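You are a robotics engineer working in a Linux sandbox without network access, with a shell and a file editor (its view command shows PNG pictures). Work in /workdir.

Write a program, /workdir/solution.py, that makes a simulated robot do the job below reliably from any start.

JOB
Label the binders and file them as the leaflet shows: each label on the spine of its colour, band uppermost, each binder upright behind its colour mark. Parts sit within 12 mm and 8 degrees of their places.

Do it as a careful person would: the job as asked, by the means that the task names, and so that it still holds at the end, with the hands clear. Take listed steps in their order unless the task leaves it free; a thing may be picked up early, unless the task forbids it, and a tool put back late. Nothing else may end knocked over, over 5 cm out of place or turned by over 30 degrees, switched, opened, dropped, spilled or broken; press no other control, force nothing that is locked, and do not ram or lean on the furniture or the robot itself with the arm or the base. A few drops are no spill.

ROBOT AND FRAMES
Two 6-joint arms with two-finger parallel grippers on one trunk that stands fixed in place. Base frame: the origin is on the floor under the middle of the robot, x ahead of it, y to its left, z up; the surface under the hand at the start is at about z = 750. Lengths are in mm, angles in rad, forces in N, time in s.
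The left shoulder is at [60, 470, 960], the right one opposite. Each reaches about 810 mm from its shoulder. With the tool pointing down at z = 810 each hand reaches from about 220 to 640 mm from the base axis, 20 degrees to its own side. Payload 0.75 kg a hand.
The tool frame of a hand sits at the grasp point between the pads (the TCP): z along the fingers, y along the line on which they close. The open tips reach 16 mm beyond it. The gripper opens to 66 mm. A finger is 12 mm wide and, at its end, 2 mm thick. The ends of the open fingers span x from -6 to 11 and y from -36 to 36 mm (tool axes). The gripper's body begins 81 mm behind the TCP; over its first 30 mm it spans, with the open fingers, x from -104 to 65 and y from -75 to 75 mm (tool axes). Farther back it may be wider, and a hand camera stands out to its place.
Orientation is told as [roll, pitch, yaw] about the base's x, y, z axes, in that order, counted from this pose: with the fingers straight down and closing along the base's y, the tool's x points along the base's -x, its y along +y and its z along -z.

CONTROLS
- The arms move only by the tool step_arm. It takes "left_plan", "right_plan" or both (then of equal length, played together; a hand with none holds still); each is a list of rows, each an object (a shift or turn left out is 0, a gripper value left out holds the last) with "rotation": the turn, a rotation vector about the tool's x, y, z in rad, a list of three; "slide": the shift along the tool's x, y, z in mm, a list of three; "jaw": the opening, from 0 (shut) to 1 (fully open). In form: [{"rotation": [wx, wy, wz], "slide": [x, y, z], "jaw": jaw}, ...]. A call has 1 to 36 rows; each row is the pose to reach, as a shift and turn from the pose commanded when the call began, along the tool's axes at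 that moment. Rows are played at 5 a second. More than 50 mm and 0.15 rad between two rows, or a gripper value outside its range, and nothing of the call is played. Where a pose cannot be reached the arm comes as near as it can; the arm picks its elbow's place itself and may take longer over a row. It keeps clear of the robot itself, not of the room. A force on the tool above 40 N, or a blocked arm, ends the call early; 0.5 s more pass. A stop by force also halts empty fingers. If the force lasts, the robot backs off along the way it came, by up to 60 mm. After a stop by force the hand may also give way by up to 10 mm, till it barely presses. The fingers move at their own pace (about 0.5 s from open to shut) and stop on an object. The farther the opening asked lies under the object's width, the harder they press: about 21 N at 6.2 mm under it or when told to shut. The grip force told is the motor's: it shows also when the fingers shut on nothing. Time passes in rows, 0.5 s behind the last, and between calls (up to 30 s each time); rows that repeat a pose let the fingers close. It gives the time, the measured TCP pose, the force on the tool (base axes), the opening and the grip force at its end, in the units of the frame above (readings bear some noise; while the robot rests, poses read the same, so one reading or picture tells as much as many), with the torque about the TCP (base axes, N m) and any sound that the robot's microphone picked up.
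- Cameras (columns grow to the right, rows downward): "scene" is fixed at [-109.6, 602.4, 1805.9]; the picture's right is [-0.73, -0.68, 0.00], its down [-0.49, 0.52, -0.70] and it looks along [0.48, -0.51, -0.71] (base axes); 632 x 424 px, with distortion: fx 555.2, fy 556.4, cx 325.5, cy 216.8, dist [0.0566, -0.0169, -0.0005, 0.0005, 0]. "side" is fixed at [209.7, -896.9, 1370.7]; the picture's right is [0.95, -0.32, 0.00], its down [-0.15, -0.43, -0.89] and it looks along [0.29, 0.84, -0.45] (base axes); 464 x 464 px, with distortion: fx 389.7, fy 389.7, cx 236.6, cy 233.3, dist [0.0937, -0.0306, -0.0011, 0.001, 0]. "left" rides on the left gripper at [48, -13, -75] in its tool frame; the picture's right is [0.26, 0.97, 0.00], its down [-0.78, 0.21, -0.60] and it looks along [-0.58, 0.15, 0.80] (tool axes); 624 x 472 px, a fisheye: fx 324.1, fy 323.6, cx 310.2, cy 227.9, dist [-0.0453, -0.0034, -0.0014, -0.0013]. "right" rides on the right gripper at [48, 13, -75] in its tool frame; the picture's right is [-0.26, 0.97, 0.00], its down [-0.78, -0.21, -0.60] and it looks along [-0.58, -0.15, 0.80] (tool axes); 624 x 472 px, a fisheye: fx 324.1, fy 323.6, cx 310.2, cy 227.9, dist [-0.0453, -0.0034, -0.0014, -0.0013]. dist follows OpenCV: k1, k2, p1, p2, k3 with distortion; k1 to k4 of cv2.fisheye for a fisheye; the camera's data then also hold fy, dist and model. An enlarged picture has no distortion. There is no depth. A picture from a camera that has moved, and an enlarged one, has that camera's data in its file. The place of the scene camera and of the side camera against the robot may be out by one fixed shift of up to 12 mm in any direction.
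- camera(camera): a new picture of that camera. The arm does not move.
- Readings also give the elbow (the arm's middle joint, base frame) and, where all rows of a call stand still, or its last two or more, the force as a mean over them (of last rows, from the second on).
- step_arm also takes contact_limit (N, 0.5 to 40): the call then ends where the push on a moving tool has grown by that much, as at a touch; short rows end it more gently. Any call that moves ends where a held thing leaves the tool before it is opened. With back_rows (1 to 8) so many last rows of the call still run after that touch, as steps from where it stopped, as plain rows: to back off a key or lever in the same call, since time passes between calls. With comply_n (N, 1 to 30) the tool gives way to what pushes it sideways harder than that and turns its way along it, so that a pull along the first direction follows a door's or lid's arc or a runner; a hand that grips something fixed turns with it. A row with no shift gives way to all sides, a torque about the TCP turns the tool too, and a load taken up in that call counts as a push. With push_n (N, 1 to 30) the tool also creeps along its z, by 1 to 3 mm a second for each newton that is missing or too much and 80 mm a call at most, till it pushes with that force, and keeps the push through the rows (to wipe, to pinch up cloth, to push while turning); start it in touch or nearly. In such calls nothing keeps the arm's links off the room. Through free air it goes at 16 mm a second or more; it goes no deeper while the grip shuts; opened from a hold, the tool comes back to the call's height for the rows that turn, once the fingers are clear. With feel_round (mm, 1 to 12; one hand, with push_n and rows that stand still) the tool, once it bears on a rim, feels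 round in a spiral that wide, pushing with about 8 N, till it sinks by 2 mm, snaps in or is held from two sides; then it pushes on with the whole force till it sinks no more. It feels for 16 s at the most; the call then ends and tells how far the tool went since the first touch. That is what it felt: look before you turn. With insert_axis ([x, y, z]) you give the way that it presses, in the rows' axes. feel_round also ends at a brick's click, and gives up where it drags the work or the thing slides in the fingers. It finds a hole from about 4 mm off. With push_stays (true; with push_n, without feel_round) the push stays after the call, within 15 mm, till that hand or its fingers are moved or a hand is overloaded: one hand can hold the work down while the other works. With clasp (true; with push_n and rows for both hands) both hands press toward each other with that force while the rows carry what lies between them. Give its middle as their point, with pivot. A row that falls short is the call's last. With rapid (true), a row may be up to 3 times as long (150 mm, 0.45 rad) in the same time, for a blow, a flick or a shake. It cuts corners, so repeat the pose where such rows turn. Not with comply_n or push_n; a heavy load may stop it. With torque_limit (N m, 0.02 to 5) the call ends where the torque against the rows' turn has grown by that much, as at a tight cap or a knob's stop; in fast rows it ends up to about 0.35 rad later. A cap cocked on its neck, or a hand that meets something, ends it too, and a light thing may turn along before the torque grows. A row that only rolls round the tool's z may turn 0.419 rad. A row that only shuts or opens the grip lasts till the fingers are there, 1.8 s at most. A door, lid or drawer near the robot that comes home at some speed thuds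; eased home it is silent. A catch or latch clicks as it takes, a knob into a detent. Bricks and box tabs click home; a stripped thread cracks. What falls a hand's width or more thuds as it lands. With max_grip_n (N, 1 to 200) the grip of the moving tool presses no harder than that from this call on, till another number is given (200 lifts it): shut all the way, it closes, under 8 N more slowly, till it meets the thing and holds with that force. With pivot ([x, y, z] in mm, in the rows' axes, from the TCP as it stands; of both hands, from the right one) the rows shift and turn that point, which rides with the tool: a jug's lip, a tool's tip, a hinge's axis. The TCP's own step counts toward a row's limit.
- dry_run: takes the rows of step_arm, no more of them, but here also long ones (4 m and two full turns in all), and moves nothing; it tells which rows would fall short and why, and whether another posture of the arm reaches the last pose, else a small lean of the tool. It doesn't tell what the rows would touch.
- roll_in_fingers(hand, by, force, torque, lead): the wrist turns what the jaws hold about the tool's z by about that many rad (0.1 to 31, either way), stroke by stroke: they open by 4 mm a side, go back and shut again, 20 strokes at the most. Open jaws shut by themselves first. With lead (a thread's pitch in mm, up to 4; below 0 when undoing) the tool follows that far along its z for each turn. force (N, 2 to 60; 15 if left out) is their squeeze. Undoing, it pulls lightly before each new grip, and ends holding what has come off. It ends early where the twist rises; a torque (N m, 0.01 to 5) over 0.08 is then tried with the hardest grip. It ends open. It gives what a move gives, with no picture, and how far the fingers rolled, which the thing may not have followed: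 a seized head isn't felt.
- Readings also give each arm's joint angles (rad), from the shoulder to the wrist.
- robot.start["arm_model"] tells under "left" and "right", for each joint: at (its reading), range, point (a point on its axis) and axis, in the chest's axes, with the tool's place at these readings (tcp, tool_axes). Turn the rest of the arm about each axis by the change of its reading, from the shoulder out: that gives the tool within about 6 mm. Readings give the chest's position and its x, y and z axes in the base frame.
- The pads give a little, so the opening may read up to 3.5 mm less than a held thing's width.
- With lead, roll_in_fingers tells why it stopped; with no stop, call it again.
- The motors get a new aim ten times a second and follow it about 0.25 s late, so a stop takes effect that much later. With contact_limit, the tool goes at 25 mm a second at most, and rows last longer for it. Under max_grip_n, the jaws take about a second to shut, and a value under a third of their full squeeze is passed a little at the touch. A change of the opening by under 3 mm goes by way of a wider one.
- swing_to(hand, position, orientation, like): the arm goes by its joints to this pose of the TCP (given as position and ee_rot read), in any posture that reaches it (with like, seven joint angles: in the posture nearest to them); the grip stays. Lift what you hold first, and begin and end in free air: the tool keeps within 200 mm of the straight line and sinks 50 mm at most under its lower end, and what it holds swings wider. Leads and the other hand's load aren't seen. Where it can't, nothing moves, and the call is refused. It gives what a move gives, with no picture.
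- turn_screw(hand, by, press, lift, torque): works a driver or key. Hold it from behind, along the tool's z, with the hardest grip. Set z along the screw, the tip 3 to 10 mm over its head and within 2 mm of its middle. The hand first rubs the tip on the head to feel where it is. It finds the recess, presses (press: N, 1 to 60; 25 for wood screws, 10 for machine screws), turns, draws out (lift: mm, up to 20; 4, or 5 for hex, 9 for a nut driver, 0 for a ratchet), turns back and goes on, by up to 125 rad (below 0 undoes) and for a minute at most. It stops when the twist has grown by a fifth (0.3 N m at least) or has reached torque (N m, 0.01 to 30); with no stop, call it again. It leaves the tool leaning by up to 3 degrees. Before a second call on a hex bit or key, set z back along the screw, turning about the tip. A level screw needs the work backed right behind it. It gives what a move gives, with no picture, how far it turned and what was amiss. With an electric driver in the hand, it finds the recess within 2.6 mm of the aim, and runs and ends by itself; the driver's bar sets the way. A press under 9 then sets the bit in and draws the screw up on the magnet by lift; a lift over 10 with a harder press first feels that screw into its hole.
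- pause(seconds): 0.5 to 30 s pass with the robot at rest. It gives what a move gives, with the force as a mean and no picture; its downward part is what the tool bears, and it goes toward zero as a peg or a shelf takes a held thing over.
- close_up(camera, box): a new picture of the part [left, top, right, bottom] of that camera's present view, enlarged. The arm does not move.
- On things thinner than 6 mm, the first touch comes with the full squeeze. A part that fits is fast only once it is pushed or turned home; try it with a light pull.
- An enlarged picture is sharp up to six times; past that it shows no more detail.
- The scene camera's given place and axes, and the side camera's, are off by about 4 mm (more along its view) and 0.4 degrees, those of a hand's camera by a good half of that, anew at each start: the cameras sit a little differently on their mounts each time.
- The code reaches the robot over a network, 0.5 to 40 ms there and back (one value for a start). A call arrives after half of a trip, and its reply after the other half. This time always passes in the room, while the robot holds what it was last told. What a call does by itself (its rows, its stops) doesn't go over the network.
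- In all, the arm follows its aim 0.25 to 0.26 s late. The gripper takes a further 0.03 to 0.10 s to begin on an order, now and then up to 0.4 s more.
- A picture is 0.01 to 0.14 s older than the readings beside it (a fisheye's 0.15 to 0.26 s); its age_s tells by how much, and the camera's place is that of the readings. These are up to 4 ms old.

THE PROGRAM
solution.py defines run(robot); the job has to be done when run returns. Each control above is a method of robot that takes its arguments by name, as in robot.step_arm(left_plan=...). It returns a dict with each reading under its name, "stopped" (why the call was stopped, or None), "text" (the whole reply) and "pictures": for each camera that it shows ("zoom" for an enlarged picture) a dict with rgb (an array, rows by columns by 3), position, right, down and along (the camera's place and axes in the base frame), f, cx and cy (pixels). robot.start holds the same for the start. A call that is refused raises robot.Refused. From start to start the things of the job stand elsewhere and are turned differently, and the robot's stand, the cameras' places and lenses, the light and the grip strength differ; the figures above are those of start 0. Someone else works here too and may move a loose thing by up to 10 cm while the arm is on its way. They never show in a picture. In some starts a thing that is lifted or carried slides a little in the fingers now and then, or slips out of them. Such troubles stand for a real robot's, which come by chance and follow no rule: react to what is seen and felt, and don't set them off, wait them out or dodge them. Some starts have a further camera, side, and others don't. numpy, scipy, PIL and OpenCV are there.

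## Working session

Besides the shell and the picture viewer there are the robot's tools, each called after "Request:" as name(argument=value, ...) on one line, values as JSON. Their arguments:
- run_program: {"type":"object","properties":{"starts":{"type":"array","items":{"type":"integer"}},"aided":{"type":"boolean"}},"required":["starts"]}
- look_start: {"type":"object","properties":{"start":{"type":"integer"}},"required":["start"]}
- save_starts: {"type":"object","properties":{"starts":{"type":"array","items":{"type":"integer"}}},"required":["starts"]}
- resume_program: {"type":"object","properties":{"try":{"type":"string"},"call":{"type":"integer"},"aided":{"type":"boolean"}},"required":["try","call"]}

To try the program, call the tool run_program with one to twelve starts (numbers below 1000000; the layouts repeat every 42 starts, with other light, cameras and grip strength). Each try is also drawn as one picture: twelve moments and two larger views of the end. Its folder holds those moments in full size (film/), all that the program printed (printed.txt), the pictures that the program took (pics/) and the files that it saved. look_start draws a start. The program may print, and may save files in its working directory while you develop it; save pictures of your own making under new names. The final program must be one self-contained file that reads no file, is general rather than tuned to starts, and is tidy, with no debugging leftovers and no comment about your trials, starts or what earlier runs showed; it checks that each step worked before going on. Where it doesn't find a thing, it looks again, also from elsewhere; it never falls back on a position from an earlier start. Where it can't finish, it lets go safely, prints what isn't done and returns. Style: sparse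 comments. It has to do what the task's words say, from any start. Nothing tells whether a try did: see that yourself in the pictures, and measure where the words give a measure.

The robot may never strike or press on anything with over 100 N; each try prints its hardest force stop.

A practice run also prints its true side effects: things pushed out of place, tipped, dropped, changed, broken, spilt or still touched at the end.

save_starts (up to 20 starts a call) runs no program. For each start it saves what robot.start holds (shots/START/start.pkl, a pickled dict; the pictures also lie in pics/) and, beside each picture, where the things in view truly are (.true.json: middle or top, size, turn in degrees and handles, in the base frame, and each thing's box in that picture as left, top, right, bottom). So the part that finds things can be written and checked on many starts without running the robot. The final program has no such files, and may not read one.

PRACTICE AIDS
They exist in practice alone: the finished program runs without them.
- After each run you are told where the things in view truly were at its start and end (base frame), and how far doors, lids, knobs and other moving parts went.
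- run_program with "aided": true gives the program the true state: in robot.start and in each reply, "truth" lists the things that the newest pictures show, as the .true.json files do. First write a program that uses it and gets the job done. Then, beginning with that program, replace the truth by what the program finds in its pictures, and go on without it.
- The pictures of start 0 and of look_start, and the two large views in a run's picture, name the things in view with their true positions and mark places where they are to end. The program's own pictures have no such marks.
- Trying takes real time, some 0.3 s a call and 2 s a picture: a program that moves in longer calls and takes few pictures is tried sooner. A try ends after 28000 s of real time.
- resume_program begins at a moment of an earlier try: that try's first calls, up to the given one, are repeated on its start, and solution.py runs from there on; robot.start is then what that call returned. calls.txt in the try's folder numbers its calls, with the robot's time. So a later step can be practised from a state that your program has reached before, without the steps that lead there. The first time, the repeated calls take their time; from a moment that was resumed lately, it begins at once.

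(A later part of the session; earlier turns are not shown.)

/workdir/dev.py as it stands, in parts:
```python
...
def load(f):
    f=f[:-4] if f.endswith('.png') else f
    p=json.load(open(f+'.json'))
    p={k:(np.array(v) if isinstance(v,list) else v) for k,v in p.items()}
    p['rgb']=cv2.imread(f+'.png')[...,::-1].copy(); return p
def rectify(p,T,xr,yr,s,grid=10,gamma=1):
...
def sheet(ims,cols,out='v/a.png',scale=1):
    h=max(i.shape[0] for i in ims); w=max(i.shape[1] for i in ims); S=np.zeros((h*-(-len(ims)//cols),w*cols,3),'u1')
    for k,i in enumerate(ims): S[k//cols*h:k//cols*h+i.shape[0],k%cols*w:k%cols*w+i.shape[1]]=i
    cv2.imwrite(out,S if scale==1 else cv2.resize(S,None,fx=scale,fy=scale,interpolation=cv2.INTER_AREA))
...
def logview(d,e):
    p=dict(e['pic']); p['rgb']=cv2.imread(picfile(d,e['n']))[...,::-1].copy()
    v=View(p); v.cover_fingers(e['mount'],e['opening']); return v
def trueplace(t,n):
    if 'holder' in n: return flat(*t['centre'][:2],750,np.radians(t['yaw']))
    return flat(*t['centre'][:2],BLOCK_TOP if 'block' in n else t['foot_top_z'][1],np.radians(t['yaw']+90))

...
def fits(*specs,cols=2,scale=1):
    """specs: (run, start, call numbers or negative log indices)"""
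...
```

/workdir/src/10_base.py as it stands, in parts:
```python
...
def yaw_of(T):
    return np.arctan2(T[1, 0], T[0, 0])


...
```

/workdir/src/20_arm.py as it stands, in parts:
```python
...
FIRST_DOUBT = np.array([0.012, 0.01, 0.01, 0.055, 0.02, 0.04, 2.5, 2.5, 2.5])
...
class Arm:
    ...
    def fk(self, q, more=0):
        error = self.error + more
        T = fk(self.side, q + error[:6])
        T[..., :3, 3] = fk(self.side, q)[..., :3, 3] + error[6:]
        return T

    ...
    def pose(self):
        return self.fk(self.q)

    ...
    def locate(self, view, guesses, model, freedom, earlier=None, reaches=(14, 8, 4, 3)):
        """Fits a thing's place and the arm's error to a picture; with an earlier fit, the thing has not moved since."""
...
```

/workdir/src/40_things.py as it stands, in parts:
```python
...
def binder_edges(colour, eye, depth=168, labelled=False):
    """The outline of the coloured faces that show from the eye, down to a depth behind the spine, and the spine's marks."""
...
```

```bash
cd /workdir; sed -n '/=====/,$p' runs/024_start7/dbg.txt | grep -v '  home' | cut -c1-190; echo; sed -n '/===== yellow/,$p' runs/024_start16/dbg.txt | grep -v '  home'| tail -n 22 | cut -c1-190; tail -n 4 runs/024_start20/dbg.txt
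```

```text
===== orange station 0.7017907269565629 [250. -60.] -95.0 
binder orange 4 90 0.97 0 26 1 | err [-3.1 -0.3] 0.8 #39
at binder l 50.1 [491.3 277.4 919.6] e [ 0.3 -1.1  0.9] 0.5 F [ 1.  -1.   2.8] o 36.0 0.1   
shut l 50.8 [491.1 277.7 919.2] e [ 0.1 -0.8  0.5] 0.3 F [-2.5  1.3  0.3] o 21.6 25.8   
lifted l 53.5 [ 451.3  278.3 1104. ]  F [ 0.2  0.2 -6.3] o 21.4 25.4   
over station l 59.7 [249.3 -59.3 923.5]  F [-0.3 -1.5  1.4] o 21.4 26.5   
   true ('orange binder', [250.0, -61.0, 842.0], 174.0, 90) ('orange spine label', [509.0, -110.0, 810.0], -116.0, 0) 
down l 62.0 [248.6 -61.8 914.9] e [-0.6 -2.9  3.7] 0.9 F [ 1.8 -5.9 10.9] o 21.6 26.0   
binder orange 4 113 0.96 3 26 1 | err [0.4 0.7] 1.0 #54
block False 256 0.9 0 | err [ 2.  -0.7] 0.1 #58
at label r 79.1 [ 494.  -102.1  823. ] e [0.  0.4 1.5] 0.4 F [-2.2 -1.1  1.9] o 30.0 0.1   
shut r 80.3 [ 493.8 -102.2  822.8] e [-0.2  0.3  1.3] 0.5 F [3.3 3.2 0.5] o 17.7 6.5   
lifted r 82.2 [ 492.9 -102.8  861.2]  F [-1.  -0.6 -4.9] o 17.5 7.1   
held label 38 1.0 [ 0.6  0.  -0.3] [ 0.1 -1.5  0.1] 
binder orange 20 40 1.0 0 10 0 | err [ 4.2 -0.4] 0.2 #68
over spine r 91.2 [249.8 -82.4 937.6] e [-0.7  0.3 -0.7] 0.1 F [-0.6 -2.3 -1.6] o 17.5 6.9   
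   true ('orange spine label', [229.0, -100.0, 949.0], 174.0, 1) ('orange binder', [248.0, -63.0, 834.0], 174.0, 90) 
binder orange 4 107 0.97 0 53 0 | err [ 4.1 -0.5] 0.3 #78
label orange 56 1.0 [-1.1 -0.5] -0.2  #78
   true ('orange spine label', [244.0, -100.0, 918.0], 174.0, 0) ('orange binder', [248.0, -63.0, 834.0], 174.0, 90) 
binder orange 4 112 1.0 0 56 0 | err [ 4.  -0.6] 0.3 #81
label orange 56 1.0 [-1.3 -0.4] -0.2  #81
pressed r 101.9 [252.1 -81.7 933.3] e [2.6 3.5 0. ] 1.6 F [ 0.2 -1.  22.7] o 0.0 20.1   
pressed r 108.8 [ 251.6 -102.9  933.7] e [4.2 2.2 0.4] 2.1 F [-0.1 -0.7 23.5] o 0.0 20.0   
pressed r 114.2 [ 250.5 -123.4  933.7] e [5.2 1.5 0.4] 2.1 F [-0.3 -2.3 26.4] o 0.0 19.9   
binder orange 4 110 0.98 0 54 0 | err [ 3.3 -1.1] 0.9 #100
label orange 56 1.0 [-1.2 -0.4] -0.1  #100
   true ('orange spine label', [245.0, -98.0, 918.0], 173.0, 0) ('orange binder', [249.0, -61.0, 834.0], 173.0, 90) 
upright 1.0 [ 310. -152.  972.] -40.0 
binder orange 4 119 0.88 0 85 1 | err [-1.3  1.4] 0.7 #103
at top r 126.6 [ 238.3 -156.8  885.5] e [ 1.4 -0.1  0.7] 0.2 F [-2.7 -5.1  3. ] o 40.1 0.0   
tipped r 130.8 [262.2   8.5 994.7]  F [ -3.  -12.   -4.9] o 21.6 26.3   
   true ('orange spine label', [267.0, 77.0, 973.0], 172.0, 48) ('orange binder', [262.0, 40.0, 889.0], 173.0, 42) 
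over station r 138.3 [ 273.  -118.   969.8]  F [ 0.1 -2.1 -5.8] o 21.6 26.2   
   true ('orange binder', [306.0, -149.0, 868.0], -131.0, 0) ('orange spine label', [242.0, -94.0, 906.0], -131.0, 90) 
down r 141.1 [ 272.9 -115.6  962.6] e [0.4 1.4 4.8] 0.9 F [-0.8  0.1  9.1] o 21.6 25.5   
upright orange 4 208 0.84 0 [ 309.9 -148.8]  #124
   true ('orange spine label', [244.0, -91.0, 898.0], -130.0, 90) ('orange binder', [309.0, -145.0, 861.0], -130.0, 0) 
filing 1.0 -3.700000000000003 0.0 [(-98, 95), (-80, 50)] 
upright orange 4 120 0.96 0 [ 310.4 -148.2]  #127
   true ('orange binder', [309.0, -145.0, 861.0], -130.0, 0) 
at top r 152.8 [ 312.6 -150.   964.7] e [-0.6  0.5  1.4] 0.4 F [0.3 1.9 3.4] o 40.0 0.0   
holder False 182 0.69 0 | err [0.6 1.4] 1.5 #136
   true ('orange binder', [383.0, -501.0, 955.0], -75.0, 0) ('binder holder', [453.0, -390.0, 845.0], -75.0, 0) 
entering r 165.3 [ 407.9 -500.3 1018.3] e [ 1.2 -1.3  2. ] 0.6 F [-0.1 -1.4  2.1] o 21.4 25.9   
entering r 167.4 [ 484.2 -477.5 1017.6] e [-2.1 -2.1  1.3] 0.8 F [-10.2  -1.   -4.6] o 21.6 26.3   
entering r 168.5 [ 486.4 -477.2  994.3] e [ 0.1 -1.8  3. ] 0.6 F [0.4 0.1 1.9] o 21.4 25.8   
entering r 169.4 [ 484.6 -477.3  971.3] e [ 1.2 -1.   3. ] 0.5 F [ 1.  -1.1  1.1] o 21.4 25.8   
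   true ('orange binder', [482.0, -478.0, 868.0], -74.0, 1) ('binder holder', [454.0, -390.0, 845.0], -74.0, 0) 
holder False 246 0.81 0 | err [-1. -2.] 0.2 #149
   true ('orange binder', [482.0, -478.0, 867.0], -74.0, 0) ('binder holder', [454.0, -390.0, 845.0], -74.0, 0) ('orange spine label', [401.0, -502.0, 904.0], -74.0, 90) 
===== purple station 0.6415923872373928 [ 250. -100.] -95.0 
binder purple 4 94 0.99 0 28 0 | err [-1.3  1.5] 0.9 #153
at binder l 183.8 [502.6 192.2 920.3] e [-0.1 -0.1  1.6] 0.3 F [2.6 0.2 3.1] o 35.5 0.1   
shut l 184.5 [502.5 192.5 919.6] e [-0.2  0.2  0.9] 0.3 F [ 5.3 -3.8  1.1] o 21.4 26.0   
lifted l 187.2 [ 462.1  190.  1101.1]  F [ 0.4  0.3 -6.9] o 21.4 25.8   
over station l 193.6 [248.9 -97.9 921. ]  F [-2.6  5.3 -5.5] o 21.4 26.0   
   true ('purple binder', [249.0, -100.0, 840.0], 174.0, 90) ('purple spine label', [525.0, -78.0, 810.0], -116.0, 0) 
down l 196.3 [ 251.  -101.   915.5] e [ 0.7 -2.2  3.9] 1.2 F [ 3.8 -8.8  8.7] o 21.6 26.4   
binder purple 4 111 0.97 0 25 1 | err [-0.4  0.9] 1.1 #171
block False 287 0.91 0 | err [ 1.9 -1.2] 0.2 #175
at label r 214.5 [506.  -68.1 819.4] e [ 0.1  0.6 -1.5] 0.1 F [ 7.6  9.6 -2.5] o 29.5 0.0   
shut r 215.5 [505.5 -68.4 818.4] e [-0.4  0.3 -2.5] 0.2 F [ 1.7  2.9 -0.6] o 17.7 7.0   
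lifted r 217.4 [504.5 -68.9 857.6]  F [-1.1  0.5 -4.2] o 17.5 6.1   
held label 48 1.0 [ 1.2 -0.2  0.1] [ 0.2 -0.7  0.2] 
binder purple 20 48 1.0 0 10 0 | err [ 3.1 -1.3] 0.3 #186
over spine r 225.4 [ 254.3 -118.1  937.5] e [1.2 0.4 4.2] 0.5 F [ 3.1  6.9 16.4] o 17.5 6.5   
   true ('purple spine label', [231.0, -140.0, 950.0], 175.0, 1) ('purple binder', [251.0, -103.0, 834.0], 174.0, 90) 
binder purple 4 0 0.0 0 0 0 | err [-91.9   8.7] -179.7 #195
binder purple 20 0 0.0 0 0 0 | err [-91.9   8.7] -179.7 #195
binder purple 21 5 0.02 0 5 0 | err [-164.  -104.8] -177.0 #195
   true ('purple spine label', [426.0, -159.0, 767.0], -100.0, 90) ('purple binder', [346.0, -113.0, 761.0], -6.0, 90) 
binder purple 4 0 0.0 0 0 0 | err [-91.9   8.7] -179.7 #198
binder purple 20 0 0.0 0 0 0 | err [-91.9   8.7] -179.7 #198
binder purple 21 8 0.04 3 3 0 | err [ -72.8 -107.4] 144.4 #198

label yellow 56 1.0 [0.5 1.5] -0.0  #304
   true ('yellow spine label', [251.0, -94.0, 918.0], 175.0, 0) ('yellow binder', [253.0, -55.0, 834.0], 175.0, 90) 
binder yellow 20 177 1.0 32 68 0 | err [ 2.1 -0.7] 0.2 #308
label yellow 56 1.0 [-0.   1.3] 0.2  #308
pressed r 372.9 [255.3 -91.6 934.1] e [ 1.9 -0.3  0.8] 0.6 F [ 0.1 -1.6  9.7] o 0.0 19.9   
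binder yellow 4 177 1.0 32 68 0 | err [ 1.9 -0.6] 0.2 #319
label yellow 56 1.0 [-0.1  1.3] 0.0  #319
   true ('yellow spine label', [251.0, -94.0, 918.0], 175.0, 0) ('yellow binder', [253.0, -55.0, 834.0], 175.0, 90) 
upright 1.0 [ 310. -152.  972.] -40.0 
binder yellow 4 109 0.92 0 76 0 | err [ 0.5 -0.6] 0.2 #322
at top r 387.2 [ 248.2 -150.8  884.9] e [2.7 2.1 0.2] 0.3 F [-3.2 -4.3  1.7] o 39.6 0.0   
tipped r 391.9 [263.3  18.3 993. ]  F [ -4.4 -11.   -4.5] o 21.6 25.5   
   true ('yellow spine label', [269.0, 82.0, 974.0], 175.0, 48) ('yellow binder', [263.0, 46.0, 889.0], 175.0, 42) 
over station r 398.6 [ 273.9 -117.3  968. ]  F [-1.5 -7.4 -2.8] o 21.6 25.1   
   true ('yellow binder', [310.0, -151.0, 872.0], -131.0, 1) ('yellow spine label', [248.0, -94.0, 911.0], -131.0, 90) 
down r 401.1 [ 273.5 -116.   957.4] e [0.3 1.2 1.7] 0.3 F [-0.6 -0.2  7. ] o 21.6 25.0   
upright yellow 4 219 0.88 0 [ 309.  -151.2]  #341
   true ('yellow spine label', [247.0, -95.0, 900.0], -131.0, 90) ('yellow binder', [310.0, -151.0, 861.0], -131.0, 0) 
filing 1.0 -3.700000000000003 0.0 [(-98, 95), (-80, 50)] 
upright yellow 4 117 0.99 0 [ 309.3 -150.9]  #344
   true ('yellow binder', [310.0, -151.0, 861.0], -131.0, 0) 
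at top r 413.3 [ 311.1 -154.3  964. ] e [-1.  -1.   0.7] 0.1 F [0.2 1.8 2.8] o 39.6 0.0   
upright 0.7700306175246181 [ 260. -152.  972.] -60.0 
binder red 4 44 0.44 0 39 0 | err [5.3 6.8] 1.7 #106
binder red 20 46 0.45 0 36 0 | err [ 3.8 -7.3] 3.0 #106
binder red 21 61 0.42 8 3 0 | err [ -21.6 -123.4] 1.2 #106
```

```bash
cd /workdir; tail -n 12 runs/024_start16/calls.txt; cat runs/024_start16/printed.txt | head -5; python3 -c "
exec(open('dev.py').read()); fits((24,16,351,-1),(24,7,133,136,195),(24,20,-3),cols=3,scale=.8)"
```

```text
341 407.9 s camera
342 409.4 s step_arm
343 410.4 s pause
344 410.4 s camera
345 411.1 s step_arm
346 411.8 s step_arm
347 413.3 s step_arm
348 414.5 s step_arm
349 415.8 s step_arm
350 416.8 s pause
351 416.8 s camera
352 418.9 s step_arm
Traceback (most recent call last):
```

View /workdir/v/a.png

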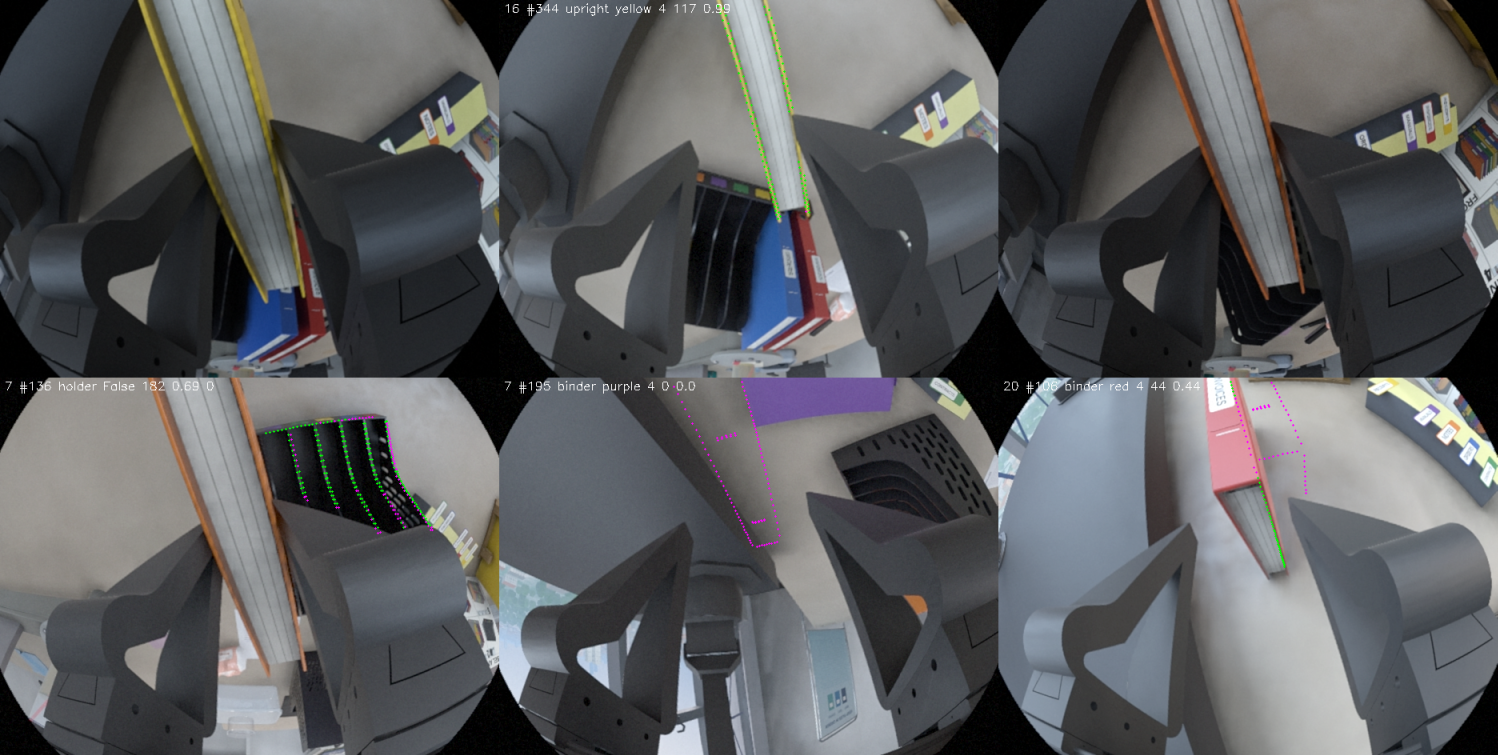

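View /workdir/runs/024_start16/film.png

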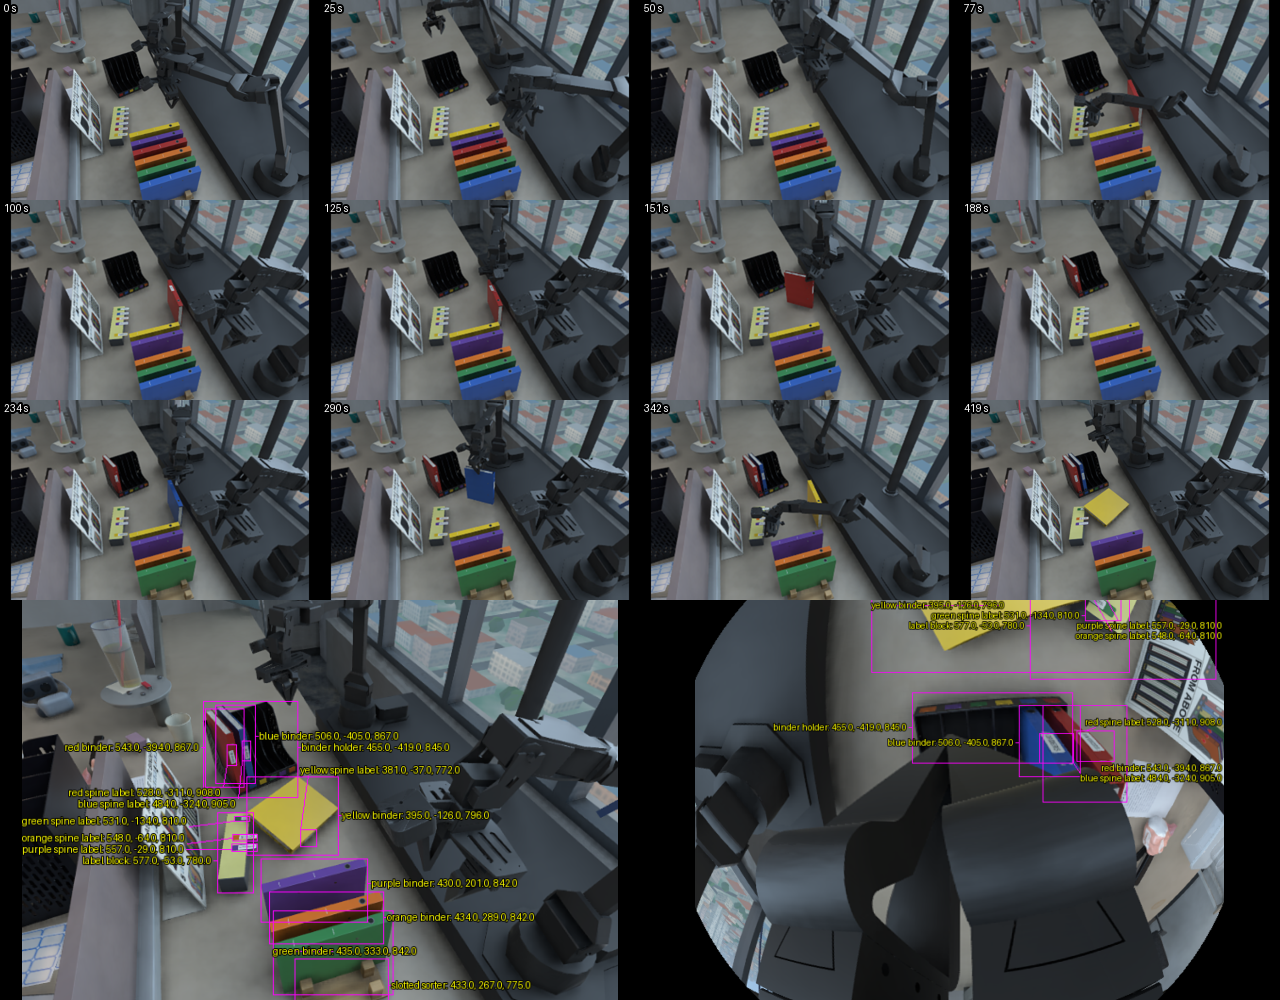

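```bash
cd /workdir; tail -n 22 runs/024_start20/dbg.txt | cut -c1-170; cat >> dev.py <<'E'
class FA(Arm):
    def __init__(s,e):
        s.side=e['side']; s.q=e['q']; s.error=e['error']; s.doubt=e['doubt']; s.mount=e['mount']; s.opening=e['opening']; s.load=e['load']; s.label=None
E
cat > /tmp/a.py <<'E'
exec(open('/workdir/dev.py').read())
d='runs/024_start20'; L=pickle.load(open(d+'/log.pkl','rb')); e=L[-3]; v=logview(d,e); A=FA(e)
T=trueplace(e['true']['red binder'],'red binder'); print(T[:3,3],np.degrees(yaw_of(T)),e['q']*57.3,A.pose[:3,3])
r=np.random.default_rng(0); best=None; e0=A.error.copy(); A.doubt=np.diag((FIRST_DOUBT*2)**2)
for k in range(60):
    A.error=e0+r.normal(size=9)*FIRST_DOUBT*1.5
    f=A.locate(v,[T],lambda T,eye:(binder_edges('red',eye),()),(.5,.5,.5,.003,.003,.005),reaches=(25,14,8,4,3))
    if best is None or f.count>best[0]: best=(f.count,f.share,(A.error+f.x[:9])*np.r_[[1000]*6,1,1,1])
print(best,e0*np.r_[[1000]*6,1,1,1])
E
python3 /tmp/a.py
```

```text
shut r 84.2 [491.7 -12.7 823.3] e [1.3 0.8 1.7] 0.3 F [ 0.3 -0.3  0.4] o 17.8 8.8   
lifted r 86.1 [490.8 -14.4 861.8]  F [-0.1 -0.9 -4.8] o 17.6 8.1   
held label 27 1.0 [ 0.3  0.1 -0. ] [ 0.  -0.3 -0. ] 
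binder red 20 43 1.0 0 10 0 | err [0.9 8.7] 0.2 #69
  home 11.1 0.9 
over spine r 96.8 [281.6 -70.4 937.4] e [-0.7 -1.1 -0.6] 0.3 F [-4.6 -7.9 -1.8] o 17.6 8.5   
   true ('red spine label', [261.0, -104.0, 950.0], 174.0, 1) ('red binder', [283.0, -57.0, 834.0], 175.0, 90) 
binder red 4 103 0.95 0 51 0 | err [0.8 8. ] 0.3 #79
label red 56 1.0 [ 0.7 -0.7] -0.2  #79
   true ('red spine label', [278.0, -96.0, 918.0], 174.0, 0) ('red binder', [283.0, -57.0, 834.0], 175.0, 90) 
binder red 4 111 0.98 0 54 0 | err [0.8 7.8] 0.3 #82
label red 56 1.0 [ 0.7 -0.7] -0.2  #82
pressed r 109.4 [284.3 -68.8 934.9] e [3.1 3.9 1.6] 2.1 F [ 0.7 -1.1 23. ] o 0.0 23.1   
pressed r 116.6 [282.8 -89.  934.9] e [3.2 3.7 1.6] 2.2 F [ 0.2 -0.7 23.7] o 0.0 23.1   
pressed r 122.3 [ 282.2 -109.6  934.8] e [4.4 3.  1.5] 2.3 F [ 0.1 -2.1 24.3] o 0.0 23.0   
binder red 4 112 1.0 0 56 0 | err [0.8 6.6] 0.9 #103
label red 56 1.0 [ 0.7 -0.7] -0.2  #103
   true ('red spine label', [277.0, -95.0, 918.0], 174.0, 0) ('red binder', [282.0, -55.0, 834.0], 174.0, 90) 
upright 0.7700306175246181 [ 260. -152.  972.] -60.0 
binder red 4 44 0.44 0 39 0 | err [5.3 6.8] 1.7 #106
binder red 20 46 0.45 0 36 0 | err [ 3.8 -7.3] 3.0 #106
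binder red 21 61 0.42 8 3 0 | err [ -21.6 -123.4] 1.2 #106
[282. -55. 918.] -96.0 [ 32.5  -6.7 146.3  87.3  39.9  51. ] [ 255.6 -193.8  915.9]
(135, np.float64(0.9375), array([ -2.2,  -2.6,   9. ,  80.9, -10.5,  15.9,   9. ,   2.3,   1.3])) [-2.6  3.4  3.4 57.7 11.  29.3  0.5  0.1  0.1]
```

```bash
cd /workdir; cat > /tmp/a.py <<'E'
exec(open('/workdir/dev.py').read())
def rect(d,e,T,xr,yr,s,n=None):
    v=logview(d,e); A=FA(e); cam=A.fk(A.q,e['x'][:9])@A.mount
    p=dict(v.lens); p.update(position=cam[:3,3],right=cam[:3,0],down=cam[:3,1],along=cam[:3,2],model='fisheye')
    return rectify(p,T,xr,yr,s,10,.7)
d='runs/024_start16'; L=pickle.load(open(d+'/log.pkl','rb'))
es=[e for e in L if e['tag'][0]=='upright']
ims=[rect(d,e,e['place'],(-100,100),(-20,20),6) for e in es[:4]]
sheet(ims,1)
E
python3 /tmp/a.py
```

```text
(no output)
```

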